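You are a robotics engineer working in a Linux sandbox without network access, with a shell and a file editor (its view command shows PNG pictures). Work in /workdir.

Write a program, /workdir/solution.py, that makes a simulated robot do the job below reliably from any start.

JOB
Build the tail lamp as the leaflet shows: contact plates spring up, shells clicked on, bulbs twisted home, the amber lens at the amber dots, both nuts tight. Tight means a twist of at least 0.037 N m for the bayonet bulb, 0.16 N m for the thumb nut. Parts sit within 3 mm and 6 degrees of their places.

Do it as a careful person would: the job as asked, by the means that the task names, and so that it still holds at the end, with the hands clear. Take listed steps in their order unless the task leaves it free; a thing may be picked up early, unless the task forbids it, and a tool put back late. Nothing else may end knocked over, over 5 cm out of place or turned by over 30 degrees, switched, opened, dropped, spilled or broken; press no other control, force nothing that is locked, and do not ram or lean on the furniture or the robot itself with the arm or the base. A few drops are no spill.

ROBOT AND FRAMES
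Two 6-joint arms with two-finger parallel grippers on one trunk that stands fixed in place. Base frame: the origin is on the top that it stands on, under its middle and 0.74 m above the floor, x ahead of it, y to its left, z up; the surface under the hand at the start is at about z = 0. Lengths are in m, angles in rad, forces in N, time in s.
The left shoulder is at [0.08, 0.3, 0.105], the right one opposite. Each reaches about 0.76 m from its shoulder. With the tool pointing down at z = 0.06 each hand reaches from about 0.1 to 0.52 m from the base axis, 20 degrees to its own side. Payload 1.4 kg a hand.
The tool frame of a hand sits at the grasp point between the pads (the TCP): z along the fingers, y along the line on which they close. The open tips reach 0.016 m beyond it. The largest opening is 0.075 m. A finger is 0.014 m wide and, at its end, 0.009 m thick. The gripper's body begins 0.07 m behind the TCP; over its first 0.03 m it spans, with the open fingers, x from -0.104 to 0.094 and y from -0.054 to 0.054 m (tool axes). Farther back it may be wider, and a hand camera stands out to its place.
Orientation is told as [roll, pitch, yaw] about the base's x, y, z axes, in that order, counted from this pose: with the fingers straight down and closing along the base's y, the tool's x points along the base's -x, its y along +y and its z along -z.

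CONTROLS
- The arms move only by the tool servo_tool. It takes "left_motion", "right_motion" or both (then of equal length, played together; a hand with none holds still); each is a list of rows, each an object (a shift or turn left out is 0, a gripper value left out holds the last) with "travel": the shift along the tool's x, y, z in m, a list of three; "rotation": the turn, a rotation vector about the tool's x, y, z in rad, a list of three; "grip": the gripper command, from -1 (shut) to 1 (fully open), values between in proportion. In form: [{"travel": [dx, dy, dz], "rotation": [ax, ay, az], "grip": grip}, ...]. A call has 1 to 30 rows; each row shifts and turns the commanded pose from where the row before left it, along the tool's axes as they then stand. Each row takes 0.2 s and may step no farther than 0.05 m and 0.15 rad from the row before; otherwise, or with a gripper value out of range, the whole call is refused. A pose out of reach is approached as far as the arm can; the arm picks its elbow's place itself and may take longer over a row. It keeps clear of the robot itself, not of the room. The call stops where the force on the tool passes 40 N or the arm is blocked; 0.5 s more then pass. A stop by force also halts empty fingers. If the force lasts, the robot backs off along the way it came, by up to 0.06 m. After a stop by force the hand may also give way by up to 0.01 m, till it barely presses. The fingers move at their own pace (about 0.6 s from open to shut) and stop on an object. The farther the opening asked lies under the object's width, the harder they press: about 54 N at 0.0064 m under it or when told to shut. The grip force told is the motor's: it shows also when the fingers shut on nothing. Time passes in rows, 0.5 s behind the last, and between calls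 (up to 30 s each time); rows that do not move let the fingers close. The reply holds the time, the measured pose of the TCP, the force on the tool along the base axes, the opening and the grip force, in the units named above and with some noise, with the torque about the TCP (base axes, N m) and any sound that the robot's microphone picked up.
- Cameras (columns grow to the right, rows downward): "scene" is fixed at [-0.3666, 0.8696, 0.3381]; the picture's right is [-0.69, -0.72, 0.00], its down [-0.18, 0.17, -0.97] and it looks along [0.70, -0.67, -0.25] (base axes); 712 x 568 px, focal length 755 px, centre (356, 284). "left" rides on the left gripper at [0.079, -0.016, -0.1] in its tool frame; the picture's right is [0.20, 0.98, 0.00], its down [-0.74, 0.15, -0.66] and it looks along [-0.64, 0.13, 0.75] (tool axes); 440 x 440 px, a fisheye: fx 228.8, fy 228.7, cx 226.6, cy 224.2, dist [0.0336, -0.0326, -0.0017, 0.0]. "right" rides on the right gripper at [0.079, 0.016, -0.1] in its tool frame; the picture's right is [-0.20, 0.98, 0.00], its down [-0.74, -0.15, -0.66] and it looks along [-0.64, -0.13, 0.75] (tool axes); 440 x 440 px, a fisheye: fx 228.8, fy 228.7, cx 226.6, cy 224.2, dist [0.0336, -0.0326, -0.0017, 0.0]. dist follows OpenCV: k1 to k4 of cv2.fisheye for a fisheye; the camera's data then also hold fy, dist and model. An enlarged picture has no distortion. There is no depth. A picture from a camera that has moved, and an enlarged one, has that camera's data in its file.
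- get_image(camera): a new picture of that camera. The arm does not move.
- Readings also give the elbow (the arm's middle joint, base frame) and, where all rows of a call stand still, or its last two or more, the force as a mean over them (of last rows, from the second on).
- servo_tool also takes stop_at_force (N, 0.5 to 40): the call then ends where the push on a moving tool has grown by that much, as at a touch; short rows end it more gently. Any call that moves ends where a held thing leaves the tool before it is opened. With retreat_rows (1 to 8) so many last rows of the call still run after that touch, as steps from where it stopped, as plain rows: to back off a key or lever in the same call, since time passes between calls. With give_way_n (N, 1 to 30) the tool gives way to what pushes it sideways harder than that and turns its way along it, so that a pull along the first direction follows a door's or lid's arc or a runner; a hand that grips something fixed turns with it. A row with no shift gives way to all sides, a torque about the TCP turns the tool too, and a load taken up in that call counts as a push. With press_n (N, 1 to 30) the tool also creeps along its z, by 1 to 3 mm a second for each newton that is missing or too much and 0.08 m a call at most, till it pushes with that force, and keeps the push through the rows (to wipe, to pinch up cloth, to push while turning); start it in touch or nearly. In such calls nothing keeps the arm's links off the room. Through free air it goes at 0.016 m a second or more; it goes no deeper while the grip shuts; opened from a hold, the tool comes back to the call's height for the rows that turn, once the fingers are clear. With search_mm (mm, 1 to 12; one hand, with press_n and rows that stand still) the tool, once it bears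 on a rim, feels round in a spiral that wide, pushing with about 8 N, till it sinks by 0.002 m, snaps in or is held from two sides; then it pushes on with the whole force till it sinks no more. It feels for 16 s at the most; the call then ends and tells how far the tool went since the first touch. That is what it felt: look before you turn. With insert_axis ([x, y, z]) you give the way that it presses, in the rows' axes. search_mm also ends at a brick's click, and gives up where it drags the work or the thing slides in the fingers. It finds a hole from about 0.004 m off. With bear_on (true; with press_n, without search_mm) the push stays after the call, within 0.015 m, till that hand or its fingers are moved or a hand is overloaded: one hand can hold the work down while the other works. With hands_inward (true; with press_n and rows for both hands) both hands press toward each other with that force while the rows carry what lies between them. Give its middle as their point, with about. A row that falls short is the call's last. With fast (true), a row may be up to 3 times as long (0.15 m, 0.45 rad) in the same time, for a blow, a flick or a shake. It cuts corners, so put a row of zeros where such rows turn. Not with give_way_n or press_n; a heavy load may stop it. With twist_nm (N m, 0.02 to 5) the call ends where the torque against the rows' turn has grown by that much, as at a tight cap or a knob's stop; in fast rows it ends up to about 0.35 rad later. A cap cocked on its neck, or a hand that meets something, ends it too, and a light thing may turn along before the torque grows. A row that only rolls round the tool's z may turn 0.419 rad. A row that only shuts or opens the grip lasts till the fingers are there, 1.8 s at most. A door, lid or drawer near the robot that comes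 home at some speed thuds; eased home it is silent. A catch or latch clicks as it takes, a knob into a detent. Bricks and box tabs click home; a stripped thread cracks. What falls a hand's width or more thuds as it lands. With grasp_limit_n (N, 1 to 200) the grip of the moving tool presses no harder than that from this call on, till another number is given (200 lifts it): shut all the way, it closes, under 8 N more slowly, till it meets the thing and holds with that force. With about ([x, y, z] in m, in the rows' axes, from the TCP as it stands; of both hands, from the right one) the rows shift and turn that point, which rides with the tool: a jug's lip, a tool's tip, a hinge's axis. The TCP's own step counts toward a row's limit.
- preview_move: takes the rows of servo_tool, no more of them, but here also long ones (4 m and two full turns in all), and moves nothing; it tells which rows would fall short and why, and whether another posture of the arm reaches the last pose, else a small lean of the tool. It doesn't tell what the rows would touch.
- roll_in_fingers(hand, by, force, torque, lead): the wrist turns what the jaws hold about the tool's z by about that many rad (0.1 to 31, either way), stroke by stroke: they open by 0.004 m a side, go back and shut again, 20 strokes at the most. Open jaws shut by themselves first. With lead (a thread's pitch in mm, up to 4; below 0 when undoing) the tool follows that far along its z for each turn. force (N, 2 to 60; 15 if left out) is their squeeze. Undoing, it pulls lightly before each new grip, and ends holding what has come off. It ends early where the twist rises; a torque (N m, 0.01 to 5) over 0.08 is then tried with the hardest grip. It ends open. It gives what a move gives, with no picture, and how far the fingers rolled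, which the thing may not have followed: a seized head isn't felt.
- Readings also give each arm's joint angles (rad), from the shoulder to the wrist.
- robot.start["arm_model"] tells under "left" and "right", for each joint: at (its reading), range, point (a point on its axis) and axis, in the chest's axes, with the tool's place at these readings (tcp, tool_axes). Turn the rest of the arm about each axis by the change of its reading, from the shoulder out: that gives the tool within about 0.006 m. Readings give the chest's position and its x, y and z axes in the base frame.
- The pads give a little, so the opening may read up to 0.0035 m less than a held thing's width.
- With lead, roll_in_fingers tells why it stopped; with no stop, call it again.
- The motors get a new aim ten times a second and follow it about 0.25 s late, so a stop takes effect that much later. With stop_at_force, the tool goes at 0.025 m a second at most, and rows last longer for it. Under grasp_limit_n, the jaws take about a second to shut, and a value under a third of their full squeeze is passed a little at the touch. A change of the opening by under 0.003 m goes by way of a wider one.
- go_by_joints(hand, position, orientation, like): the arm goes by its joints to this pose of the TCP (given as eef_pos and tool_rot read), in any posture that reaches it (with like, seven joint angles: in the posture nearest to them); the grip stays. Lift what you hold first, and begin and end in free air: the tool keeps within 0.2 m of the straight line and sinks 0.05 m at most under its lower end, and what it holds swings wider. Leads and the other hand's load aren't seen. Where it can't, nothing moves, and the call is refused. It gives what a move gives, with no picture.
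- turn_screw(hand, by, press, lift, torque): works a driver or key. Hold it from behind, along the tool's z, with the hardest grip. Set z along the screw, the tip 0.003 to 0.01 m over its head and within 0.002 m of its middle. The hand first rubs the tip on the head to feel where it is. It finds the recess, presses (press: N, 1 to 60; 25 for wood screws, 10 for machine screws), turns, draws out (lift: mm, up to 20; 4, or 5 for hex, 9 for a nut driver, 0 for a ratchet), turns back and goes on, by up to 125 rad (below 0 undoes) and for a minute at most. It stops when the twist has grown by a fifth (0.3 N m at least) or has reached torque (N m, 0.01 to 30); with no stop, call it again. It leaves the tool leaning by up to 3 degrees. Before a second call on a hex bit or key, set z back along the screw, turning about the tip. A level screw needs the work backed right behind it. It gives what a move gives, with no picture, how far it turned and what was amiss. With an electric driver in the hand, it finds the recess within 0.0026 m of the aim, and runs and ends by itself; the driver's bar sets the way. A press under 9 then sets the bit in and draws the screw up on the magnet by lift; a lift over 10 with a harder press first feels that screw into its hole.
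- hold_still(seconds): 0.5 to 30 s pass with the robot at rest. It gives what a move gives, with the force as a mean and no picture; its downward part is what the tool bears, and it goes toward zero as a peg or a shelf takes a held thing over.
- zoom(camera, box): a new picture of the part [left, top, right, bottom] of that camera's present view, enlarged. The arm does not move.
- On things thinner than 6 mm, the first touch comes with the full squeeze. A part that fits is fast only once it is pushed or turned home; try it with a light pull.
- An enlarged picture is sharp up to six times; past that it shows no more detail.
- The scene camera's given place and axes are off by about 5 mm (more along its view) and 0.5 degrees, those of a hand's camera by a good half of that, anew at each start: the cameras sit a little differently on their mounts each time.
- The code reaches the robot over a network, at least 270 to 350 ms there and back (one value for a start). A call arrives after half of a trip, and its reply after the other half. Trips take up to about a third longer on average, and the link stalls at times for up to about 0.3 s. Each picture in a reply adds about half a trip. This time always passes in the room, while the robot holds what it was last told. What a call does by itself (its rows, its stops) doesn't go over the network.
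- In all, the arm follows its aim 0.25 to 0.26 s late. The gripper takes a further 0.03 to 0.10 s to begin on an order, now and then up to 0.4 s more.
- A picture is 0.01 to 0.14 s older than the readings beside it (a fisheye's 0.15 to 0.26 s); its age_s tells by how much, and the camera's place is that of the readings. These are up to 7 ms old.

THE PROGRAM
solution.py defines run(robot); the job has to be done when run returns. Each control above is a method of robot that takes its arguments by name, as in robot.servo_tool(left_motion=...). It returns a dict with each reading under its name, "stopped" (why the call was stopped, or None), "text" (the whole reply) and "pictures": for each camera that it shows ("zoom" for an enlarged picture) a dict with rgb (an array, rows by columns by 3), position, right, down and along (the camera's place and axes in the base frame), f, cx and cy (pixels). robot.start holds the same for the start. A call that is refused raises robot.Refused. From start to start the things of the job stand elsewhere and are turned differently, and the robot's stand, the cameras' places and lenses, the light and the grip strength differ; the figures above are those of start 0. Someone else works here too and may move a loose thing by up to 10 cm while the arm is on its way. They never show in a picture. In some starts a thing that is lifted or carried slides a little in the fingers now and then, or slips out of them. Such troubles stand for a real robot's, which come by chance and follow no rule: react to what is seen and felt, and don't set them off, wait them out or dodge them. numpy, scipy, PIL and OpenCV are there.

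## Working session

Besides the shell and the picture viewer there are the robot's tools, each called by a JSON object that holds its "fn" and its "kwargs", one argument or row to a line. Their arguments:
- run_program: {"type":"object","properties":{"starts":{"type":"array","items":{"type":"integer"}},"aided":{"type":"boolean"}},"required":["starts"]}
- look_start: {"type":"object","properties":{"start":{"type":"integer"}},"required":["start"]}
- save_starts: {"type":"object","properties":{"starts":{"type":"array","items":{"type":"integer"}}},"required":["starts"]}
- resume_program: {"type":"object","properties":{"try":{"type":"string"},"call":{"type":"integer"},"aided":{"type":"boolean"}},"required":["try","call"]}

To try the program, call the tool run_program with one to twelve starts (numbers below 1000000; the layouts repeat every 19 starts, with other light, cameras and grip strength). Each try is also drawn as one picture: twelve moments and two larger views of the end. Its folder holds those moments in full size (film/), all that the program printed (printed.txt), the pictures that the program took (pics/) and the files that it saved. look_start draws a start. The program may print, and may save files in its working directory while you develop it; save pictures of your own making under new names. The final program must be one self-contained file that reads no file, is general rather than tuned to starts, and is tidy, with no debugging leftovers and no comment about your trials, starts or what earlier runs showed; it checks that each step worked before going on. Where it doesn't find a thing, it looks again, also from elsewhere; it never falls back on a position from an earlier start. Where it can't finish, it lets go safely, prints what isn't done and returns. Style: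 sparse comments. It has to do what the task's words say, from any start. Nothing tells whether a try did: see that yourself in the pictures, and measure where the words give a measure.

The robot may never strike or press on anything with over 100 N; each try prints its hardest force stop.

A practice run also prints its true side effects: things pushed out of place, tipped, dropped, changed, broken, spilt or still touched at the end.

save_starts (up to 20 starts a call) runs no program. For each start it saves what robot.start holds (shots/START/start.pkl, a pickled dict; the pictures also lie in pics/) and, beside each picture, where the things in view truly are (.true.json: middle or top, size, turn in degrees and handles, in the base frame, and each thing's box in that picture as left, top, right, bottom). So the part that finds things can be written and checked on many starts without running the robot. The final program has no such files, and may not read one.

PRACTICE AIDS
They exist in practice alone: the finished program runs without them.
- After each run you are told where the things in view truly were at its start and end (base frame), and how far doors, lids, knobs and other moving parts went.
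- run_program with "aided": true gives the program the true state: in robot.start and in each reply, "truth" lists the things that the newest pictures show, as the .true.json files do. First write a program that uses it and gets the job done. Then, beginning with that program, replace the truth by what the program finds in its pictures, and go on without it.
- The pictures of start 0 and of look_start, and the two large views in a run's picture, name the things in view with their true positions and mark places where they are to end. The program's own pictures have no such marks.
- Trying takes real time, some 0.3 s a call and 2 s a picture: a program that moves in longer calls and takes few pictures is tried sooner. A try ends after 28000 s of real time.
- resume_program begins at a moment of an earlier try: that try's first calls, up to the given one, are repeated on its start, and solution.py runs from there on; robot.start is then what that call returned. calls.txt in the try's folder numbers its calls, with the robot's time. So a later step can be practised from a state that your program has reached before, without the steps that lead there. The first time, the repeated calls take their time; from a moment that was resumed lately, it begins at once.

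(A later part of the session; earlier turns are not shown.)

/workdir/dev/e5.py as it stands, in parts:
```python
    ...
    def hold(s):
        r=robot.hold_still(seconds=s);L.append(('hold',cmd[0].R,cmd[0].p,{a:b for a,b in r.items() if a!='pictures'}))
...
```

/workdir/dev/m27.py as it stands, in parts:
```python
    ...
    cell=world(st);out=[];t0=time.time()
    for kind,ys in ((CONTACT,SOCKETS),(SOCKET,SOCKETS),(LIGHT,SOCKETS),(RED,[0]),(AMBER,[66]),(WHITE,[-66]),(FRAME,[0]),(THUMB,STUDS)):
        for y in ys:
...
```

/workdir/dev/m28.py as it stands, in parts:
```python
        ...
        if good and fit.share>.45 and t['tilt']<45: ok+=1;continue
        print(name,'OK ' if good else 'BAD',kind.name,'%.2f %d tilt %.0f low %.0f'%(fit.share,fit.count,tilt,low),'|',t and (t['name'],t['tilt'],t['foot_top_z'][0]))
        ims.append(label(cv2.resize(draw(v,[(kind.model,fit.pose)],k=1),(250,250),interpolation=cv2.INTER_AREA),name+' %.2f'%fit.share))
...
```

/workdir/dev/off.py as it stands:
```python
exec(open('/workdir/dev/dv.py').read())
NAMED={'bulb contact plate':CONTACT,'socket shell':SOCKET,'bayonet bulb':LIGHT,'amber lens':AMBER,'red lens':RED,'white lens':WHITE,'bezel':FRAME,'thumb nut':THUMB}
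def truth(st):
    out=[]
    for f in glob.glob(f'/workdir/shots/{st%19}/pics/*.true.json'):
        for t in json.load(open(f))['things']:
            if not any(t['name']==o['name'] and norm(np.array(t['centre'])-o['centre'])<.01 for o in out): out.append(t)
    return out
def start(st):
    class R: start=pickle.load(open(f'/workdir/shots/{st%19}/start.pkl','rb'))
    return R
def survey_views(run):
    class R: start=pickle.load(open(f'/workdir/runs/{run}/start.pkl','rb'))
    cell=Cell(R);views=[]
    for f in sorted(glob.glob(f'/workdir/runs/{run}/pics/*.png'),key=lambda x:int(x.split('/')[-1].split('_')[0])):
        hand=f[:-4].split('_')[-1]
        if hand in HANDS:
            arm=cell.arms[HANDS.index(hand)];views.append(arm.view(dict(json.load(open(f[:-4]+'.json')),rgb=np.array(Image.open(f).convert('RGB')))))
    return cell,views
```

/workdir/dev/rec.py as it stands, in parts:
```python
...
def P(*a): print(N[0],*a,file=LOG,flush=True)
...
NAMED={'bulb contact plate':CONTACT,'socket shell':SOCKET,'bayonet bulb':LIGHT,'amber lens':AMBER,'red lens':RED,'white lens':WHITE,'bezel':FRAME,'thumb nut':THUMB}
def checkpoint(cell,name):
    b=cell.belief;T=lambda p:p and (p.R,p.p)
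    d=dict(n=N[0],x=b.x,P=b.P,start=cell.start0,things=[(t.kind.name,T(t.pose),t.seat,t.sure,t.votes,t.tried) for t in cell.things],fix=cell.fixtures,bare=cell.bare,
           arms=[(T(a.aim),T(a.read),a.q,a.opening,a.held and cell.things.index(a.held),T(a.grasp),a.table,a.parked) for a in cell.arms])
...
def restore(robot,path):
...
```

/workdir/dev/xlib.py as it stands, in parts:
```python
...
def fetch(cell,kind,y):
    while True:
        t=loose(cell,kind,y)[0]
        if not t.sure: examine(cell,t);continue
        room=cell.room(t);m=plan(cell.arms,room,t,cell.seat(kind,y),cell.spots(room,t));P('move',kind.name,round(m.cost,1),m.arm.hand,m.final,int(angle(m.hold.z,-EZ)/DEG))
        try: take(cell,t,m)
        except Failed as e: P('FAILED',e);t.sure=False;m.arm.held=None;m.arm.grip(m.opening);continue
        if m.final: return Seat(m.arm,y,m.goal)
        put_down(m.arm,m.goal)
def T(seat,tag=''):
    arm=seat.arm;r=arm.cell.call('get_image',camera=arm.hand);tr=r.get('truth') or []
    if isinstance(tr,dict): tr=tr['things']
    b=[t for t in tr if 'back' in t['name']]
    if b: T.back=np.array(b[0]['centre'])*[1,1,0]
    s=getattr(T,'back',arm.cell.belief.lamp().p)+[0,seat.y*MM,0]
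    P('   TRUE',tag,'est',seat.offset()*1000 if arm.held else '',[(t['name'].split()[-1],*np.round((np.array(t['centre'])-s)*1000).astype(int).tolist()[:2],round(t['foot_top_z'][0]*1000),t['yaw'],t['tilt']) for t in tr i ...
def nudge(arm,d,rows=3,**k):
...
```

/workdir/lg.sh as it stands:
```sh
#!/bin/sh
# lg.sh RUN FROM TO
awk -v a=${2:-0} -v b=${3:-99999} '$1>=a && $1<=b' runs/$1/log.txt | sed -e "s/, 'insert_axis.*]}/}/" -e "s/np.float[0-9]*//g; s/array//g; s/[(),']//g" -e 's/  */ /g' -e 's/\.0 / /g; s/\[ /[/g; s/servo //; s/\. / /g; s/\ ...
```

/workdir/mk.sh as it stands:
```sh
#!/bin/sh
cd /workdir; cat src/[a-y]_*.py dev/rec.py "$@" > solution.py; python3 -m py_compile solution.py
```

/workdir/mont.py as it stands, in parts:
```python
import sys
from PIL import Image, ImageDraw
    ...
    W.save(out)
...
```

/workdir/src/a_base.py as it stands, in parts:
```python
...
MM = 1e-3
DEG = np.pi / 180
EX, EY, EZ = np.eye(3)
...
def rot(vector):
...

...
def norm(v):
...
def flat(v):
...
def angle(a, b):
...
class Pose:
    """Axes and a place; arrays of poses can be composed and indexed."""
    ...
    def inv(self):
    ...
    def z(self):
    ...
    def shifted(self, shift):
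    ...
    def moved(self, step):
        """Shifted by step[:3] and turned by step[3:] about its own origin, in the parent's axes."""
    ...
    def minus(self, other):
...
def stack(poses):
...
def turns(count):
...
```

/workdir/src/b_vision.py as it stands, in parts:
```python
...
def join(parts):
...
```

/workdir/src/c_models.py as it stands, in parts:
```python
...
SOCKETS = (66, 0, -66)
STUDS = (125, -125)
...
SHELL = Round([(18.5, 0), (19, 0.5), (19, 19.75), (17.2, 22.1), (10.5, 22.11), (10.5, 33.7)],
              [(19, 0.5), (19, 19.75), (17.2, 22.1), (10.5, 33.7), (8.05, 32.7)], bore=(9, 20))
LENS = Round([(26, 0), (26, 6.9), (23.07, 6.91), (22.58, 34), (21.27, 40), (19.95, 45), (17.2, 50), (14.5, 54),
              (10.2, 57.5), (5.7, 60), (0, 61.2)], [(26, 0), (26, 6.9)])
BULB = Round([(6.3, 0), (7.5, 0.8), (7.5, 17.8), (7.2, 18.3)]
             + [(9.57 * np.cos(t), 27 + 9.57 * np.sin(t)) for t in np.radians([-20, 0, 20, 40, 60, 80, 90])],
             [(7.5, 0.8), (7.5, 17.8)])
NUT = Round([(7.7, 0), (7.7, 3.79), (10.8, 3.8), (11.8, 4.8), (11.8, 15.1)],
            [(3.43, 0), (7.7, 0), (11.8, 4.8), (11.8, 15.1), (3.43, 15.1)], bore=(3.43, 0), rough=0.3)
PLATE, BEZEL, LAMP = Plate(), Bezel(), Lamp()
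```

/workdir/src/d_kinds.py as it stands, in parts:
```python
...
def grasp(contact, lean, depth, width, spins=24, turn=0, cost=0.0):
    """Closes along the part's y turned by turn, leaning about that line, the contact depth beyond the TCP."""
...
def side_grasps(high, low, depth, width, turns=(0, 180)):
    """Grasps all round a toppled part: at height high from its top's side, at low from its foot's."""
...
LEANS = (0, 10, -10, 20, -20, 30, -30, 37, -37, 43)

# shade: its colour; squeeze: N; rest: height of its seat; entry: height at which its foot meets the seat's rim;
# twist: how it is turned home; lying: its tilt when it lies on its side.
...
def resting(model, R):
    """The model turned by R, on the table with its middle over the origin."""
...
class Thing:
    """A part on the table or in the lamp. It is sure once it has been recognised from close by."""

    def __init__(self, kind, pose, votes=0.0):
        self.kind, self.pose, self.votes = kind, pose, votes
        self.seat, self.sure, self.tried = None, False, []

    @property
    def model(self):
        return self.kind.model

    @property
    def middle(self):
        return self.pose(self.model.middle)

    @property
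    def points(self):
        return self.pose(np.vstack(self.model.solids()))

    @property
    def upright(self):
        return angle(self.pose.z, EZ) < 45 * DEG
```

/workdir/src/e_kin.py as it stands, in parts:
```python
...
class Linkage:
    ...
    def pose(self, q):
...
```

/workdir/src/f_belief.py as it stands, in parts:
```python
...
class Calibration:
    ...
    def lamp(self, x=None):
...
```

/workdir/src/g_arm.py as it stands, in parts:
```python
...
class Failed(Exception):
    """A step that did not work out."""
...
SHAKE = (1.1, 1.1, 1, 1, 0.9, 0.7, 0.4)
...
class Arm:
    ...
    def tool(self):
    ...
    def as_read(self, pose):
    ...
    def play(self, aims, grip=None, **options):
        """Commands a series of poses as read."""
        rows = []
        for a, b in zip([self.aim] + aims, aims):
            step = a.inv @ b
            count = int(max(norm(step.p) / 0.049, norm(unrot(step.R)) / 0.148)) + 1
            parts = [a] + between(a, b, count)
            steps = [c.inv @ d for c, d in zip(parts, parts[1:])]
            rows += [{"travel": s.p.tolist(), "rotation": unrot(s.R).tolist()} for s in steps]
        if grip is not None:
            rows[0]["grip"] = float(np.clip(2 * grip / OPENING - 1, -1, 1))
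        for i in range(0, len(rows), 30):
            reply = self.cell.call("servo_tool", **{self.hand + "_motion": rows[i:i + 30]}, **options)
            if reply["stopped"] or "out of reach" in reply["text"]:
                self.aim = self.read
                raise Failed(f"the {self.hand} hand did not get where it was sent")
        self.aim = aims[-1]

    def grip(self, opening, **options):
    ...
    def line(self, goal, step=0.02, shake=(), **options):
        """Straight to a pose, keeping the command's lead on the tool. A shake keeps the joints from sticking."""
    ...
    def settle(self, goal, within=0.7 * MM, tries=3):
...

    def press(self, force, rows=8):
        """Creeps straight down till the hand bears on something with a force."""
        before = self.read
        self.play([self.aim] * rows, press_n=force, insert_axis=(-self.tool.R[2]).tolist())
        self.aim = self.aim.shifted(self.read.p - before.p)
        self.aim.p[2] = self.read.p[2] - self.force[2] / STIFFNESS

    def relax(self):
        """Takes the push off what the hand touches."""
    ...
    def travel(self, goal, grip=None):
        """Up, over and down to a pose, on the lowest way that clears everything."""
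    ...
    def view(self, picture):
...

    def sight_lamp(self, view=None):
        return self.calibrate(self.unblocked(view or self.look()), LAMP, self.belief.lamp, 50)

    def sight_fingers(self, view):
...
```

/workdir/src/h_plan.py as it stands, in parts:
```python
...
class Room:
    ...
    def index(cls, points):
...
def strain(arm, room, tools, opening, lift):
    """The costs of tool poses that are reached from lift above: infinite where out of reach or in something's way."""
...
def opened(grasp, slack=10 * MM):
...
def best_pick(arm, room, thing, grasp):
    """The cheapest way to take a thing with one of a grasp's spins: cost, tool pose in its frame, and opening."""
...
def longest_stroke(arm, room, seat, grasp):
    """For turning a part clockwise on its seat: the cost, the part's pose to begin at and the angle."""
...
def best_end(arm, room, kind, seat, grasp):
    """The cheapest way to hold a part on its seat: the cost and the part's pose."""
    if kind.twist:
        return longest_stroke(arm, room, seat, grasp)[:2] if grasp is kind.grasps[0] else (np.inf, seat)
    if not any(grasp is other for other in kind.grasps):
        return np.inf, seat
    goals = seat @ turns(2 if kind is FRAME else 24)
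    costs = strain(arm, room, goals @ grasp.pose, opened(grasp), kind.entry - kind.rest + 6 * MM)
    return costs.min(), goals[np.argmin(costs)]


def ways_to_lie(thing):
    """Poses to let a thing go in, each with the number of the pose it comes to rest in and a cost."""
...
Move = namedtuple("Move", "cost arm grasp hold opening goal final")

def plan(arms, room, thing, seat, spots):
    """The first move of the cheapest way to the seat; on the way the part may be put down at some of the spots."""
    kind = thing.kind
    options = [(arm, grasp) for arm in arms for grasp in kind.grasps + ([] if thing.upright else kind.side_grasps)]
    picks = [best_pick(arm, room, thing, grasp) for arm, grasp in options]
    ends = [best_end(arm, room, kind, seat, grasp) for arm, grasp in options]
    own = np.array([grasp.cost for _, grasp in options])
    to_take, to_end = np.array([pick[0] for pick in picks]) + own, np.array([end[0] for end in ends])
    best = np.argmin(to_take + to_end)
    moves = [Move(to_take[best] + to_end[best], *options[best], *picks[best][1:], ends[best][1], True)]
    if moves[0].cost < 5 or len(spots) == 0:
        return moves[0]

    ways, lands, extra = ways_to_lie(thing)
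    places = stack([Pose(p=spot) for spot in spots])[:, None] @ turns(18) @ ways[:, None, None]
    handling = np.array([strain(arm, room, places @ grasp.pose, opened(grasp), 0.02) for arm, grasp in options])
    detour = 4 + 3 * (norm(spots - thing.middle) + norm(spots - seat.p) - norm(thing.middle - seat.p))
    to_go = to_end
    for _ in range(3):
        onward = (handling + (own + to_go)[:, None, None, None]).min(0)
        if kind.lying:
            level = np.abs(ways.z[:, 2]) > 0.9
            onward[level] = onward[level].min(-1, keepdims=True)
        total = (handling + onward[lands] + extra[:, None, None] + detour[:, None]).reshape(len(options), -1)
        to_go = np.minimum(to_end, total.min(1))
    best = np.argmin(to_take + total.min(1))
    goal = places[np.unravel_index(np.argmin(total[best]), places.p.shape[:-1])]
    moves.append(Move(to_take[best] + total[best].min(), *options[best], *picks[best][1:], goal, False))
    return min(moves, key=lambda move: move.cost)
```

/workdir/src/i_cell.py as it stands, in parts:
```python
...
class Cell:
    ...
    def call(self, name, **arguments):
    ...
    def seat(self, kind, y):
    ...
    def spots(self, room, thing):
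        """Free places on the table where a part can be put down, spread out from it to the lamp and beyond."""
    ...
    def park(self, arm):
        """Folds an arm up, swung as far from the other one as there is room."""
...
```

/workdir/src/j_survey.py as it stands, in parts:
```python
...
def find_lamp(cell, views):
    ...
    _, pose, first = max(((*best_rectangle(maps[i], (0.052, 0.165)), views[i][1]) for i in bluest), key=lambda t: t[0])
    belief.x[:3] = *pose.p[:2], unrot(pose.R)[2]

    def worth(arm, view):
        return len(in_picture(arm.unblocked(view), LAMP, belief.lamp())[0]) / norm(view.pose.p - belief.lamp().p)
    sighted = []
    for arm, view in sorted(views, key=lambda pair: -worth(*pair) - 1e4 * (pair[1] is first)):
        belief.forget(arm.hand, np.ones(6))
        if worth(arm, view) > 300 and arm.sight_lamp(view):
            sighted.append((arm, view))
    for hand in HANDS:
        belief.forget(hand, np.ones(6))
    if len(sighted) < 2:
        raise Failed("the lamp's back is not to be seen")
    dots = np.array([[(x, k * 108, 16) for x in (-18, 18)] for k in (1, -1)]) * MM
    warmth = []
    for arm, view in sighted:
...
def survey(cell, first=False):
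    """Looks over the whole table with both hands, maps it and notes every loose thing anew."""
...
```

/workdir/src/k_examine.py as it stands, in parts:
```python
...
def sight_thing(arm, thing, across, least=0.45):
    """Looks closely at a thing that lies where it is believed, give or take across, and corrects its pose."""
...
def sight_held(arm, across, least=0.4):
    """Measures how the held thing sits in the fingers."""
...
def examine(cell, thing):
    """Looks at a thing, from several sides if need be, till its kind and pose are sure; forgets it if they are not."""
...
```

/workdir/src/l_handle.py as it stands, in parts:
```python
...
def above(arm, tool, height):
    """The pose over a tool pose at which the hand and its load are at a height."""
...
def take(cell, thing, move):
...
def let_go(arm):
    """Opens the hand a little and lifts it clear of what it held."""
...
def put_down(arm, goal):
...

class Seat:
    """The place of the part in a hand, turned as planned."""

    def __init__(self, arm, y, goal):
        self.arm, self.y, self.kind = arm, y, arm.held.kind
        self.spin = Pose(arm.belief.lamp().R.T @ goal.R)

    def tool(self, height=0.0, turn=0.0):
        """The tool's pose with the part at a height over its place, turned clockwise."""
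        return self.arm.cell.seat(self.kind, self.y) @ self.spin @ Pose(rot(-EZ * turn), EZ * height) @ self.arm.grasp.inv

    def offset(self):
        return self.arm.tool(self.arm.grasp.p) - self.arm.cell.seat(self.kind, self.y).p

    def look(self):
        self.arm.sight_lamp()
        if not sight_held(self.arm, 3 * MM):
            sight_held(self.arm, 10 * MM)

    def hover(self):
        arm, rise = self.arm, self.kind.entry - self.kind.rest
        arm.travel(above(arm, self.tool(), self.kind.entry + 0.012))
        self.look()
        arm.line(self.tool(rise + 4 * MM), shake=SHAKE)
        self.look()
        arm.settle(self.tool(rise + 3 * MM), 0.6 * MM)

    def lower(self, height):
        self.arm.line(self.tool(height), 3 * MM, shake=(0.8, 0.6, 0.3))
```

```bash
cd /workdir; cat > /tmp/t.py <<'EOF'
exec(open('/workdir/dev/off.py').read())
R=start(0);print(R.start['arm_model']['right']['range'],R.start['arm_model']['right']['at']);c=Cell(R);print(c.arms[1].link.limits/DEG,c.arms[1].q/DEG)
EOF
python3 /tmp/t.py; ./lg.sh 021_start12 70 84 | grep TRUE;  ./lg.sh 021_start0 58 80 | grep -E "TRUE|fit"; grep -n "" runs/021_start2/calls.txt | sed -n '124,127p'; cat > dev/x14.py <<'EOF'
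def run(robot):
    cell=restore(robot,'021_start2/ck_nutturned.pkl');arm=cell.arms[1];s=Seat(arm,-125,arm.tool@arm.grasp)
    for i in range(4):
        r=cell.call('roll_in_fingers',hand='right',by=(10,31,31,3)[i],force=15,torque=(.25,.25,.25,.6)[i],lead=1.0);T(s,'rolled');P(arm.q/DEG,r['right_joint angles'])
EOF
./mk.sh dev/xlib.py dev/x14.py
```

```text
[[-2.58309, 3.01942], [-1.53589, 2.05949], [0.0, 0.0], [0.03491, 3.05433], [-1.53589, 1.53589], [0.03491, 3.10669], [-2.05949, 2.05949]] [0.00471, 0.43337, 0.0, 1.27322, 1.42925, 1.56277, 0.01169]
[[-143.24  143.24]
 [ -88.    118.  ]
 [ -11.77  161.23]
 [ -74.24  101.76]
 [ -88.     88.  ]
 [-118.    118.  ]] [ 0.25 24.93 59.07 95.71  0.51  0.65]
74 TRUE 17 est [-0.3 0.2 16.8] [bezel 4 1 36 -90 1] back [0.36 -0.2 0.022] -90 tq 0.01
76 TRUE 2 est [-1.5 -1.4 12 ] [bezel 4 1 36 -90 1] back [0.36 -0.2 0.022] -90 tq -0.07
78 TRUE pressed est [0 -0.5 16.1] [bezel 4 1 36 -90 1] back [0.36 -0.2 0.022] -90 tq -0.05
82 TRUE left est [bezel 5 1 22 -90 27] back [0.36 -0.2 0.022] -90 tq 0.01
58 fit Bezel 0.90 210 [489.5 -208.5 31.5] d [-0.1 0.8 1.1 -0.2 -0.1 -0 ]
60 fit Lamp 0.00 0 [361.6 112.6 0 ] d [0 0 0 0 0 0.]
61 fit Bezel 0.82 192 [360.2 111 99.7] d [0 -0.1 -0 -0 0 -0 ]
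63 fit Lamp 1.00 43 [358.9 113.2 0.4] d [-2.7 0.7 0.4 -0.1 0.2 0 ]
64 fit Bezel 0.78 181 [364.5 112.6 78.5] d [0.1 -0 0.2 0 0.2 -0.1]
68 TRUE hover est [2.8 1.1 61.2] [bezel 6 1 81 -90 0] back [0.36 0.1 0.022] -90 tq 0.02
70 fit Lamp 1.00 36 [358.5 113.9 1.5] d [-3.1 1.4 1.5 -0 0.2 0.1]
71 fit Bezel 0.85 199 [363.2 115 40.5] d [-0.1 0 -0 0.1 0 0.1]
75 TRUE 17 est [0.1 0.1 17.2] [bezel 3 -1 37 -90 0] back [0.36 0.1 0.022] -90 tq 0.01
77 TRUE 2 est [-0.6 1.7 13.6] [bezel 4 1 37 -90 0] back [0.36 0.1 0.022] -90 tq 0.04
79 TRUE pressed est [-0.1 3.1 15.7] [bezel 5 2 36 -90 1] back [0.36 0.1 0.022] -90 tq 0.04
124:124 245.0 s servo_tool
125:125 245.4 s get_image
126:126 246.8 s servo_tool
127:127 247.2 s get_image
```

{"fn": "resume_program", "kwargs": {
  "try": "021_start2",
  "call": 125,
  "aided": true
}}

```text
start 2: the program ran to its end; ended at 339 s after 8 calls; force stops 1, the hardest at 40 N; side effects: tail back is still touched; picture: runs/022_start2/film.png
truly, at the start (base frame, m): bulb contact plate middle [0.161, 0.04, 0.007], turned 96.0 degrees; bulb contact plate middle [0.157, -0.033, 0.025], turned -130.0 degrees; bulb contact plate middle [0.25, -0.104, 0.007], turned 55.0 degrees; amber lens middle [0.44, -0.09, 0.031], turned 47.0 degrees; red lens middle [0.444, 0.18, 0.031], turned -174.0 degrees; white lens middle [0.586, 0.008, 0.031], turned -113.0 degrees; bezel middle [0.479, -0.64, 0.017], turned -96.0 degrees; socket shell middle [0.292, -0.035, 0.017], turned 1.0 degrees; bayonet bulb middle [0.186, -0.418, 0.019], turned 14.0 degrees; socket shell middle [0.372, 0.0, 0.017], turned -95.0 degrees; bayonet bulb middle [0.143, -0.504, 0.019], turned -91.0 degrees; socket shell middle [0.24, -0.197, 0.017], turned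 46.0 degrees; bayonet bulb middle [0.315, -0.584, 0.019], turned 60.0 degrees; thumb nut middle [0.239, -0.425, 0.008], turned -136.0 degrees; thumb nut middle [0.386, -0.603, 0.008], turned -16.0 degrees; bulb block middle [0.26, -0.575, 0.009], turned -90.0 degrees
truly, at the end (base frame, m): bulb contact plate middle [0.161, 0.04, 0.007], turned 96.0 degrees; bulb contact plate middle [0.157, -0.033, 0.025], turned -130.0 degrees; bulb contact plate middle [0.25, -0.104, 0.007], turned 55.0 degrees; amber lens middle [0.44, -0.09, 0.031], turned 47.0 degrees; red lens middle [0.444, 0.18, 0.031], turned -174.0 degrees; white lens middle [0.586, 0.008, 0.031], turned -113.0 degrees; bezel middle [0.36, -0.299, 0.026], turned -91.0 degrees; socket shell middle [0.292, -0.035, 0.017], turned 1.0 degrees; bayonet bulb middle [0.186, -0.418, 0.019], turned 14.0 degrees; socket shell middle [0.372, 0.0, 0.017], turned -95.0 degrees; socket shell middle [0.24, -0.197, 0.017], turned 46.0 degrees; bayonet bulb middle [0.315, -0.584, 0.019], turned 60.0 degrees; thumb nut middle [0.237, -0.428, 0.008], turned -136.0 degrees; thumb nut middle [0.386, -0.603, 0.008], turned -16.0 degrees; tail lamp back middle [0.36, -0.301, 0.022], turned -90.0 degrees; bulb block middle [0.26, -0.575, 0.009], turned -90.0 degrees
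```

```bash
cd /workdir; W=600 ./lg.sh 022_start2
```

```text
126 roll_ r 0 t266 [376.2 -417.6 48 ] F [4 -3 -1] w5.3 {by: 10 force: 15 torque: 0.25 lead: 1.0} the arm has no room for the strokes 
127 TRUE rolled est [4.4 5.5 -1.1] [] back [0.36 -0.3 0.022] -90 tq 0.15
127 [-27.2 14.6 92.5 76.4 -2 106.8] [-0.475 0.255 0 1.854 1.094 1.606 1.864]
128 roll_ r 0 t289 [372.7 -423.3 47.2] F [4 0 0] w5.2 {by: 31 force: 15 torque: 0.25 lead: 1.0} the arm has no room for the strokes 
129 TRUE rolled est [1.2 -0.3 -1.9] [] back [0.36 -0.301 0.022] -90 tq 0.05
129 [-28.3 13.4 94.3 76.4 -1.2 117.2] [-0.492 0.234 0 1.887 1.094 1.593 2.046]
130 roll_ r 0 t314 [371.7 -423.4 46.4] F [0 2 0] w5.2 {by: 31 force: 15 torque: 0.25 lead: 1.0} the arm has no room for the strokes 
131 TRUE rolled est [0.5 -0.1 -2.6] [] back [0.36 -0.301 0.022] -90 tq 0.04
131 [-28.9 13 95.1 75.7 -0.1 117 ] [-0.504 0.229 0 1.899 1.082 1.574 2.044]
132 roll_ r 0 t338 [372.8 -423.3 46.6] F [5 -1 1] w5.2 {by: 3 force: 15 torque: 0.6 lead: 1.0} the arm has no room for the strokes 
133 TRUE rolled est [1.8 0.3 -2.4] [] back [0.36 -0.301 0.022] -90 tq 0.06
133 [-29.3 13.1 95.1 75.6 0.8 117.1] [-0.511 0.23 0 1.899 1.079 1.557 2.044]
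```

```bash
cd /workdir; python3 mont.py /tmp/a.png 4 380 runs/021_start12/fit/061_Lamp.jpg runs/021_start12/fit/071_Lamp.jpg runs/021_start12/fit/072_Bezel.jpg $(ls runs/021_start2/fit/*nut.jpg | tail -1)
```

```text
(no output)
```

View /tmp/a.png

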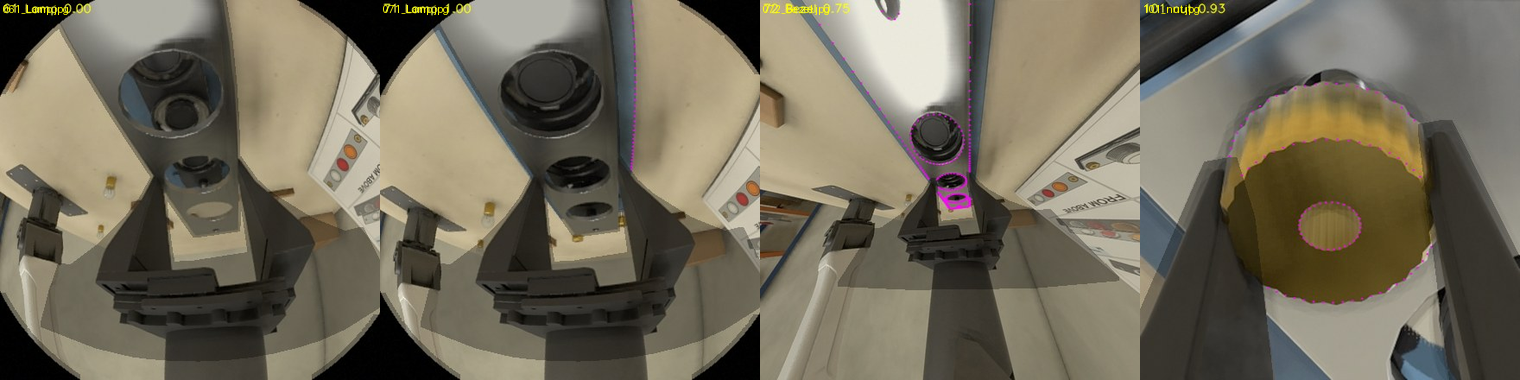

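```bash
cd /workdir
python3 - <<'EOF'
p='src/h_plan.py';s=open(p).read()
a=s.index('def plan(')
s=s[:a]+'''def plan(arms, room, thing, seat, spots):
    """The first move of the cheapest way to the seat; on the way the part may be put down at some of the spots."""
    kind = thing.kind
    options = [(arm, grasp) for arm in arms for grasp in kind.grasps + ([] if thing.upright else kind.side_grasps)]
    picks = [best_pick(arm, room, thing, grasp) for arm, grasp in options]
    ends = [best_end(arm, room, kind, seat, grasp) for arm, grasp in options]
    own = np.array([grasp.cost for _, grasp in options])
    to_take, to_end = np.array([pick[0] for pick in picks]) + own, np.array([end[0] for end in ends])

    def move(i, cost, goal, final):
        (arm, grasp), (_, hold, opening) = options[i], picks[i]
        return Move(to_take[i] + cost, arm, grasp, hold, opening, goal @ grasp.pose @ hold.inv, final)
    best = np.argmin(to_take + to_end)
    direct = move(best, *ends[best], True)
    if direct.cost < 5 or len(spots) == 0:
        return direct

    ways, lands, extra = ways_to_lie(thing)
    places = stack([Pose(p=spot) for spot in spots])[:, None] @ turns(18) @ ways[:, None, None]
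    handling = np.array([strain(arm, room, places @ grasp.pose, opened(grasp), 0.02) for arm, grasp in options])
    detour = 4 + 3 * (norm(spots - thing.middle) + norm(spots - seat.p) - norm(thing.middle - seat.p))
    to_go = to_end
    for _ in range(3):
        onward = (handling + (own + to_go)[:, None, None, None]).min(0)
        if kind.lying:
            level = np.abs(ways.z[:, 2]) > 0.9
            onward[level] = onward[level].min(-1, keepdims=True)
        total = (handling + onward[lands] + extra[:, None, None] + detour[:, None]).reshape(len(options), -1)
        to_go = np.minimum(to_end, total.min(1))
    best = np.argmin(to_take + total.min(1))
    goal = places[np.unravel_index(np.argmin(total[best]), places.p.shape[:-1])]
    return min(direct, move(best, total[best].min(), goal, False), key=lambda option: option.cost)
'''
open(p,'w').write(s)

p='src/g_arm.py';s=open(p).read()
s=s.replace("LAMP, self.belief.lamp, 50)","LAMP, self.belief.lamp, least)").replace("def sight_lamp(self, view=None):","def sight_lamp(self, view=None, least=25):")
s=s.replace('''    def press(self, force, rows=8):
        """Creeps straight down till the hand bears on something with a force."""
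        before = self.read
        self.play([self.aim] * rows, press_n=force, insert_axis=(-self.tool.R[2]).tolist())
''','''    def sweep(self, goals, **options):
        """Through a series of poses, the first being where the tool is, without making up for what holds it back."""
        lead = self.aim.minus(self.as_read(goals[0]))
        self.play([self.as_read(goal).moved(lead) for goal in goals[1:]], **options)

    def press(self, force, rows=8, **options):
        """Creeps straight down till the hand bears on something with a force."""
        before = self.read
        self.play([self.aim] * rows, press_n=force, insert_axis=(-self.tool.R[2]).tolist(), **options)
''')
open(p,'w').write(s)
p='src/j_survey.py';s=open(p).read()
s=s.replace("arm.sight_lamp(view):","arm.sight_lamp(view, 50):")
open(p,'w').write(s)

p='src/d_kinds.py';s=open(p).read()
a=s.index('# shade: its colour');b=s.index('KINDS = ')
s=s[:a]+'''# shade: its colour; squeeze: N; lying: its tilt (degrees) when it lies on its side.
Kind = namedtuple("Kind", "name model shade grasps side_grasps squeeze lying fitting twist")
# Heights of its foot: when home, where it meets the seat's rim, where it comes to bear, and the most that counts as in.
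Fitting = namedtuple("Fitting", "rest entry bears inside push")
# turn: the most it may take; torque: the rise that counts as tight; pitch: m a turn.
Twist = namedtuple("Twist", "squeeze turn torque pitch")


def fitting(heights, push):
    return Fitting(*np.array(heights) * MM, push)


CONTACT = Kind("contact plate", PLATE, "dark",
               [grasp((-3, 0, 12.5 + abs(a) / 14), a, 9, 0.7, 1, t) for a in LEANS for t in (90, 270)],
               side_grasps(1.8, 1.8, 11.5, 26.5, (0, 90, 180, 270)), 200, None, fitting((20, 22.5, 20, 22), 4), None)
SOCKET = Kind("socket shell", SHELL, "slate", [grasp((0, 0, 15 + abs(a) / 15), a, 9, 38) for a in LEANS],
              side_grasps(15, 8, 9, 38), 200, 90, fitting((16, 34.5, 16, 19), 10), None)
LIGHT = Kind("bulb", BULB, "brass", [grasp((0, 0, 27), a, 7, 19) for a in LEANS], side_grasps(27, 27, 11.5, 19),
             16, 85.5, fitting((35, 50, 36.5, 40), 4), Twist(16, 360 * DEG, 0.06, 5 * MM))
AMBER, RED, WHITE = (Kind(name + " lens", LENS, name, [grasp((0, 0, 25), a, 4, 45.5) for a in LEANS],
                          side_grasps(25, 25, 6, 45.5), 25, 97, fitting((16, 72, 16, 19), 4), None)
                     for name in ("amber", "red", "white"))
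FRAME = Kind("bezel", BEZEL, "grey",
             [grasp((0, y, 2.5), a, 10 - abs(a) / 15, 58, 2, 90, (y / 50) ** 2) for a in LEANS for y in (0, 33, -33, 66, -66)],
             [], 200, None, fitting((23, 78, 23, 28), 4), None)
THUMB = Kind("thumb nut", NUT, "brass", [grasp((0, 0, 10.5 + abs(a) / 15), a, 10, 23.6) for a in LEANS],
             side_grasps(12, 7, 11.5, 23.6), 35, 90, fitting((28, 37, 34, 35.7), 4), Twist(35, 4000 * DEG, 0.17, 1 * MM))
'''+s[b:]
open(p,'w').write(s)
p='src/h_plan.py';s=open(p).read()
s=s.replace("kind.entry - kind.rest + 6 * MM","kind.fitting.entry - kind.fitting.rest + 6 * MM")
open(p,'w').write(s)
p='src/i_cell.py';s=open(p).read()
s=s.replace("kind.rest","kind.fitting.rest")
open(p,'w').write(s)

p='src/l_handle.py';s=open(p).read()
s=s[:s.index('class Seat')].rstrip()+'\n'
open(p,'w').write(s)
EOF
cat > src/m_fit.py <<'EOF'


# ---------------------------------------------------------------- fitting a part into the lamp

class Fitter:
    """Sets the part in a hand into its place at y along the lamp."""

    def __init__(self, arm, y, goal):
        self.arm, self.cell, self.y, self.thing, self.kind = arm, arm.cell, y, arm.held, arm.held.kind
        self.fitting, self.spin = self.kind.fitting, Pose(arm.belief.lamp().R.T @ goal.R)

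    def tool(self, height, turn=0.0):
        """The tool's pose with the part's foot at a height over its place, turned clockwise."""
        place = self.arm.belief.lamp() @ Pose(p=[0, self.y * MM, height])
        return place @ self.spin @ Pose(rot(-EZ * turn)) @ self.arm.grasp.inv

    @property
    def height(self):
        return self.arm.tool(self.arm.grasp.p)[2]

    def look(self):
        self.arm.sight_lamp()
        if not sight_held(self.arm, 4 * MM) and not sight_held(self.arm, 12 * MM) and self.kind is not CONTACT:
            raise Failed(f"the {self.kind.name} has shifted in the hand")

    def approach(self):
        arm, entry = self.arm, self.fitting.entry
        aside = -EX * 0.09 * (self.kind is FRAME)
        arm.travel(above(arm, self.tool(entry).shifted(aside), entry + 0.012))
        self.look()
        arm.line(above(arm, self.tool(entry), entry + 4 * MM), shake=SHAKE)

    def lower(self, height):
        self.arm.line(self.tool(height), 3 * MM, shake=(0.8, 0.6, 0.3))

    def enter(self):
        """From just above the rim down till it bears; tells whether it went in."""
        arm, fitting = self.arm, self.fitting
        self.look()
        arm.settle(self.tool(fitting.entry + 3 * MM), 0.6 * MM)
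        for rim in {FRAME: [37 * MM], AMBER: [], RED: []}.get(self.kind, []):
            self.lower(rim + 4 * MM)
        self.lower(fitting.bears + 1 * MM)
        arm.press(fitting.push)
        return self.height < fitting.inside
EOF
echo
```

```text
(no output)
```

```bash
cd /workdir; python3 - <<'EOF'
p='src/d_kinds.py';s=open(p).read()
s=s.replace('''# Heights of its foot: when home, where it meets the seat's rim, where it comes to bear, and the most that counts as in.
Fitting = namedtuple("Fitting", "rest entry bears inside push")''','''# Heights of its foot: over all that stands in its place, at the rim it must pass, where it comes to bear,
# the most that counts as in, and when home; push: N.
Fitting = namedtuple("Fitting", "entry rim bears inside rest push")''')
for a,b in (("(20, 22.5, 20, 22)","(22.5, 22.5, 20, 22, 20)"),("(16, 34.5, 16, 19)","(34.5, 34.5, 16, 19, 16)"),("(35, 50, 36.5, 40)","(50, 50, 36.5, 41, 35)"),
            ("(16, 72, 16, 19)","(72, 39, 16, 19, 16)"),("(23, 78, 23, 28)","(78, 37, 23, 28, 23)"),("(28, 37, 34, 35.7)","(37, 37, 34, 35.7, 28)")): s=s.replace(a,b)
open(p,'w').write(s)
p='src/g_arm.py';s=open(p).read()
s=s.replace('''if reply["stopped"] or "out of reach" in reply["text"]:''','''if reply["stopped"] and "search_mm" not in options or "out of reach" in reply["text"]:''')
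open(p,'w').write(s)
EOF
cat > src/m_fit.py <<'EOF'


# ---------------------------------------------------------------- fitting a part into the lamp

class Fitter:
    """Sets the part in a hand into its place at y along the lamp."""

    def __init__(self, arm, y, goal):
        self.arm, self.cell, self.y, self.thing, self.kind = arm, arm.cell, y, arm.held, arm.held.kind
        self.fitting, self.spin = self.kind.fitting, Pose(arm.belief.lamp().R.T @ goal.R)

    def tool(self, height, turn=0.0):
        """The tool's pose with the part's foot at a height over its place, turned clockwise."""
        place = self.arm.belief.lamp() @ Pose(p=[0, self.y * MM, height])
        return place @ self.spin @ Pose(rot(-EZ * turn)) @ self.arm.grasp.inv

    @property
    def height(self):
        return self.arm.tool(self.arm.grasp.p)[2]

    def look(self):
        self.arm.sight_lamp()
        if not sight_held(self.arm, 4 * MM) and not sight_held(self.arm, 12 * MM) and self.kind is not CONTACT:
            raise Failed(f"the {self.kind.name} has shifted in the hand")

    def approach(self):
        """Over the place; the bezel hides the jig, so that is first looked at from beside it."""
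        arm, entry = self.arm, self.fitting.entry
        arm.travel(above(arm, self.tool(entry).shifted(-EX * 0.09 * (self.kind is FRAME)), entry + 0.012))
        self.look()
        arm.line(above(arm, self.tool(entry + 4 * MM), 0), shake=SHAKE)
        if self.fitting.rim < entry:
            self.lower(self.fitting.rim + 4 * MM)

    def lower(self, height):
        self.arm.line(self.tool(height), 3 * MM, shake=(0.8, 0.6, 0.3))

    def enter(self, **options):
        """From just above the rim down till it bears; tells whether it went in."""
        self.look()
        self.arm.settle(self.tool(self.fitting.rim + 3 * MM), 0.6 * MM)
        self.lower(self.fitting.bears + 1 * MM)
        self.arm.press(self.fitting.push, **options)
        return self.height < self.fitting.inside

    def insert(self):
        self.approach()
        for options in ({}, {}, dict(search_mm=3), dict(search_mm=5)):
            self.cell.sounds.clear()
            if self.enter(**options) or "snap" in self.cell.sounds:
                return
            self.arm.relax()
            self.lower(self.fitting.rim + 4 * MM)
        raise Failed(f"the {self.kind.name} does not go into its place")

    def click(self):
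        """Presses till the last sound heard is the shell's snap."""
        for force in (10, 18, 26):
            if self.cell.sounds[-1:] == ["snap"]:
                return
            self.arm.press(force)
        if self.cell.sounds[-1:] != ["snap"]:
            raise Failed("the socket shell does not click")

    def stroke(self, height, start, end):
        """Turns the hand, sinking with the thread, and tells the torque against it."""
        pitch = self.kind.twist.pitch / (2 * np.pi)
        angles = np.linspace(start, end, int(abs(end - start) / 0.13) + 2)
        self.arm.sweep([self.tool(max(height - pitch * a, self.fitting.rest), a) for a in angles])
        return self.arm.torque[2]

    def tighten(self):
        """Turns the part home; the squeeze is such that the fingers slip well above the torque needed."""
        arm, twist = self.arm, self.kind.twist
        reach = longest_stroke(arm, self.cell.room(self.thing), self.cell.seat(self.kind, self.y), self.kind.grasps[0])[2]
        marks = np.linspace(0, reach, int(reach / (twist.turn / 12).clip(20 * DEG, 50 * DEG)) + 2)
        height, torques = self.height, []
        arm.relax()
        for _ in range(int(twist.turn / reach) + 1):
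            for start, end in zip(marks, marks[1:]):
                torques.append(self.stroke(height, start, end))
                if len(torques) > 4 and min(torques[-3:]) > np.median(torques[:-3]) + twist.torque:
                    return
            height -= twist.pitch * reach / (2 * np.pi)
            arm.grip(arm.opening + 9 * MM)
            self.stroke(height, reach, 0)
            arm.settle(self.tool(max(height, self.fitting.rest)), 1 * MM, 2)
            arm.grip(0, grasp_limit_n=twist.squeeze)
        raise Failed(f"the {self.kind.name} does not get tight")

    def run(self):
        arm, thing = self.arm, self.thing
        self.insert()
        if self.kind is SOCKET:
            self.click()
        if self.kind.twist:
            self.tighten()
        else:
            arm.relax()
        let_go(arm)
        thing.seat, thing.pose = self.y, self.cell.seat(self.kind, self.y) @ self.spin
        arm.sight_lamp()
        sight_thing(arm, thing, 5 * MM)
        thing.pose = self.cell.seat(self.kind, self.y) @ self.spin
EOF
cat > src/n_job.py <<'EOF'


# ---------------------------------------------------------------- the job

STEPS = ((CONTACT, SOCKETS), (SOCKET, SOCKETS), (LIGHT, SOCKETS), (AMBER, SOCKETS[:1]), (RED, SOCKETS[1:2]),
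         (WHITE, SOCKETS[2:]), (FRAME, (0,)), (THUMB, STUDS))


def empty_places(cell, kind, places):
    return [y for y in places if not any(thing.kind is kind and thing.seat == y for thing in cell.things)]


def advance(cell, kind, empty):
    """Takes one step toward filling a place: a look, a move across the table or the fitting itself."""
    alike = sorted((thing for thing in cell.things if thing.seat is None and thing.kind.shade == kind.shade
                    and (thing.kind is kind or not thing.sure)), key=lambda thing: (thing.kind is not kind, -thing.votes))
    if not alike:
        return survey(cell)
    loose = [thing for thing in alike[:len(empty)] if thing.kind is alike[0].kind and thing.votes > 0.5 * alike[0].votes]
    y = max(empty, key=lambda y: norm(cell.seat(kind, y).p - np.mean([thing.middle for thing in loose], 0)))
    seat = cell.seat(kind, y)
    thing = min(loose, key=lambda thing: norm(thing.middle - seat.p) - 0.1 * thing.sure)
    if not thing.sure:
        return examine(cell, thing)
    room = cell.room(thing)
    move = plan(cell.arms, room, thing, seat, cell.spots(room, thing))
    if np.isinf(move.cost):
        thing.sure = False
        raise Failed(f"the {kind.name} cannot be reached")
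    try:
        take(cell, thing, move)
        if move.final:
            Fitter(move.arm, y, move.goal).run()
        else:
            put_down(move.arm, move.goal)
    except Failed:
        recover(cell, move.arm, thing)
        raise


def recover(cell, arm, thing):
    """Leaves the hand empty and the thing to be looked at anew."""
    thing.sure = False
    if arm.held:
        thing.pose = arm.tool @ arm.grasp
        if arm.opening > 3 * MM or thing.kind is CONTACT:
            room = cell.room(thing)
            spots = cell.spots(room, thing)
            goals = stack([Pose(p=spot) for spot in spots])[:, None] @ turns(12) @ resting(thing.model, thing.pose.R)
            costs = strain(arm, room, goals @ arm.grasp.inv, arm.opening + 14 * MM, 0.02) + 5 * norm(goals.p - thing.pose.p)
            put_down(arm, goals[np.unravel_index(np.argmin(costs), costs.shape)])
        thing.pose, arm.held = Pose(p=flat(thing.pose.p)), None
    arm.grip(max(arm.opening, 0.03))


def fill(cell, kind, places):
    trouble = None
    for _ in range(15 * len(places)):
        if not empty_places(cell, kind, places):
            return
        try:
            advance(cell, kind, empty_places(cell, kind, places))
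        except Failed as error:
            trouble = error
    if empty_places(cell, kind, places):
        raise trouble or Failed(f"no {kind.name} is to be found")


def run(robot):
    cell = Cell(robot)
    try:
        for arm in cell.arms:
            arm.sight_fingers(arm.view(robot.start["pictures"][arm.hand]))
        survey(cell, first=True)
        for kind, places in STEPS:
            fill(cell, kind, places)
    except Failed as error:
        print("Stopped:", error)
    for arm in cell.arms:
        if not arm.parked:
            cell.park(arm)
    missing = [f"{len(empty)} x {kind.name}" for kind, places in STEPS for empty in [empty_places(cell, kind, places)] if empty]
    print("Not done: " + ", ".join(missing) if missing else "The tail lamp is built.")
EOF
sed -i 's/int(reach \/ (twist.turn \/ 12).clip(20 \* DEG, 50 \* DEG))/int(reach \/ np.clip(twist.turn \/ 24, 15 * DEG, 50 * DEG))/' src/m_fit.py
cat >> dev/rec.py <<'EOF'
def wrap(owner,name,before=None,after=None):
    d=owner if isinstance(owner,dict) else None;f=d[name] if d else getattr(owner,name)
    def g(*a,**k):
        if before: before(*a,**k)
        try: r=f(*a,**k)
        except Failed as e:
            if not hasattr(e,'told'): e.told=1;P('FAILED in',name,e)
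            raise
        if after: after(r,*a,**k)
        return r
    if d: d[name]=g
    else: setattr(owner,name,g)
TRUE={}
def _truth(r,cell,*a,**k):
    tr=r.get('truth') or []
    if isinstance(tr,dict): tr=tr['things']
    if a[0] in('get_image','zoom'):
        TRUE['all']=tr
        for t in tr:
            if 'back' in t['name']: TRUE['back']=np.array(t['centre'])*[1,1,0]
wrap(Cell,'call',after=_truth)
def T(f,tag,new=False):
    arm=f.arm
    if new and TRUE.get('all'): arm.cell.call('get_image',camera=arm.hand)
    s=TRUE.get('back',arm.cell.belief.lamp().p)+[0,f.y*MM,0];pose=arm.tool@arm.grasp;est=arm.belief.lamp().inv(pose.p)-[0,f.y*MM,0]
    tr=[(*np.round((np.array(t['centre'])-s)*1000).astype(int).tolist()[:2],round(t['foot_top_z'][0]*1000),t['yaw'],t['tilt']) for t in TRUE.get('all',[]) if norm((np.array(t['centre'])-s)[:2])<.025 and NAMED.get(t['name']) is f.kind]
    P('>>',tag,f.kind.name.replace(' ','_'),f.y,arm.hand[0],'est',est*1000,'tilt %.0f'%(angle(pose.z,EZ)/DEG),'toolx',arm.tool.R[:2,0],'true',*(tr[0] if tr else ''))
def _stroke(r,f,h,a,b):
    arm=f.arm;t=arm.tool;P('>> stroke %.0f..%.0f'%(a/DEG,b/DEG),'Tz %.2f'%r,'t6 %.2f'%(r+np.cross(t.R[:,0]*.044,arm.force)[2]),'lag %.1f'%(arm.aim.minus(arm.read)[5]/DEG))
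    if b>a and (f.kind is LIGHT or r>.13 or a==0): T(f,'turned',True)
G=globals()
wrap(Cell,'__init__',after=lambda r,c,robot:setattr(c,'start0',{k:v for k,v in robot.start.items() if k!='truth'}))
wrap(Fitter,'look',after=lambda r,f:T(f,'look'));wrap(Fitter,'enter',after=lambda r,f,**k:T(f,'entered' if r else 'STUCK',True));wrap(Fitter,'stroke',after=_stroke)
wrap(Fitter,'run',after=lambda r,f:(T(f,'LEFT'),checkpoint(f.cell,'%s%d'%(f.kind.name.split()[-1],f.y))))
wrap(G,'take',lambda c,t,m:P('## take',t.kind.name,t.middle*1000,'tilt %.0f'%(angle(t.pose.z,EZ)/DEG),m.arm.hand,'cost %.1f lean %.0f'%(m.cost,angle(m.hold.z,-EZ)/DEG),'final' if m.final else ('to',m.goal.p*1000,int(angle(m.goal.z,EZ)/DEG))))
wrap(G,'examine',lambda c,t:P('## examine',t.kind.name,t.middle*1000,'%.2f'%t.votes));wrap(G,'recognise',after=lambda r,*a:P('   recognised',r[0] and r[0].name,'%.2f'%r[1].share,r[0] and (r[1].pose.p*1000,int(angle(r[1].pose.z,EZ)/DEG))))
wrap(G,'survey',lambda *a,**k:P('## survey'),lambda r,c,**k:(P([(t.kind.name.split()[-1],round(float(t.votes),2),*np.int32(t.middle/MM)[:2].tolist()) for t in c.things]),checkpoint(c,'survey')))
for _n in('advance','recover','put_down'): wrap(G,_n)
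EOF
rm dev/xlib.py; sed -i 's/^wrap(Fitter/wrap(Fitter/' dev/rec.py; sed -i 's/\[a-y\]/[a-z]/' mk.sh; ./mk.sh; sed -i 's/(RED,\[0\]),(AMBER,\[66\])/(AMBER,[66]),(RED,[0])/' dev/m27.py; python3 dev/m27.py 2 12 9 13 | cut -c1-200
```

```text
2 [ 360 -300] 16s co:r0 co:r10 co:r30 so:r0 so:r0 so:r0 bu:r0 bu:r0 bu:r0 am:r10 re:r43 wh:r43 be:r10 th:r0 th:r0
12 [ 360 -200] 20s co:r0 co:r10 co:r30 so:r10 so:r30 so:r43 bu:r0 bu:r0 bu:r0 am:r20 re:l43 wh:r20 be:r10 th:r0 th:r0
9 [ 360 -100] 18s co:r10 co:l10 co:r30 so:r10 so:l20 so:l30 bu:r0 bu:r0 bu? am:l10 re:l30 wh:l37 be:r0 th:r0 th:r0
13 [ 360 -300] 18s co:r0 co:r0 co:r0 so:r0 so:r0 so:r10 bu:r0 bu:r0 bu:r0 am:r10 re:r30 wh:r37 be:r20 th:r0 th:r0
```

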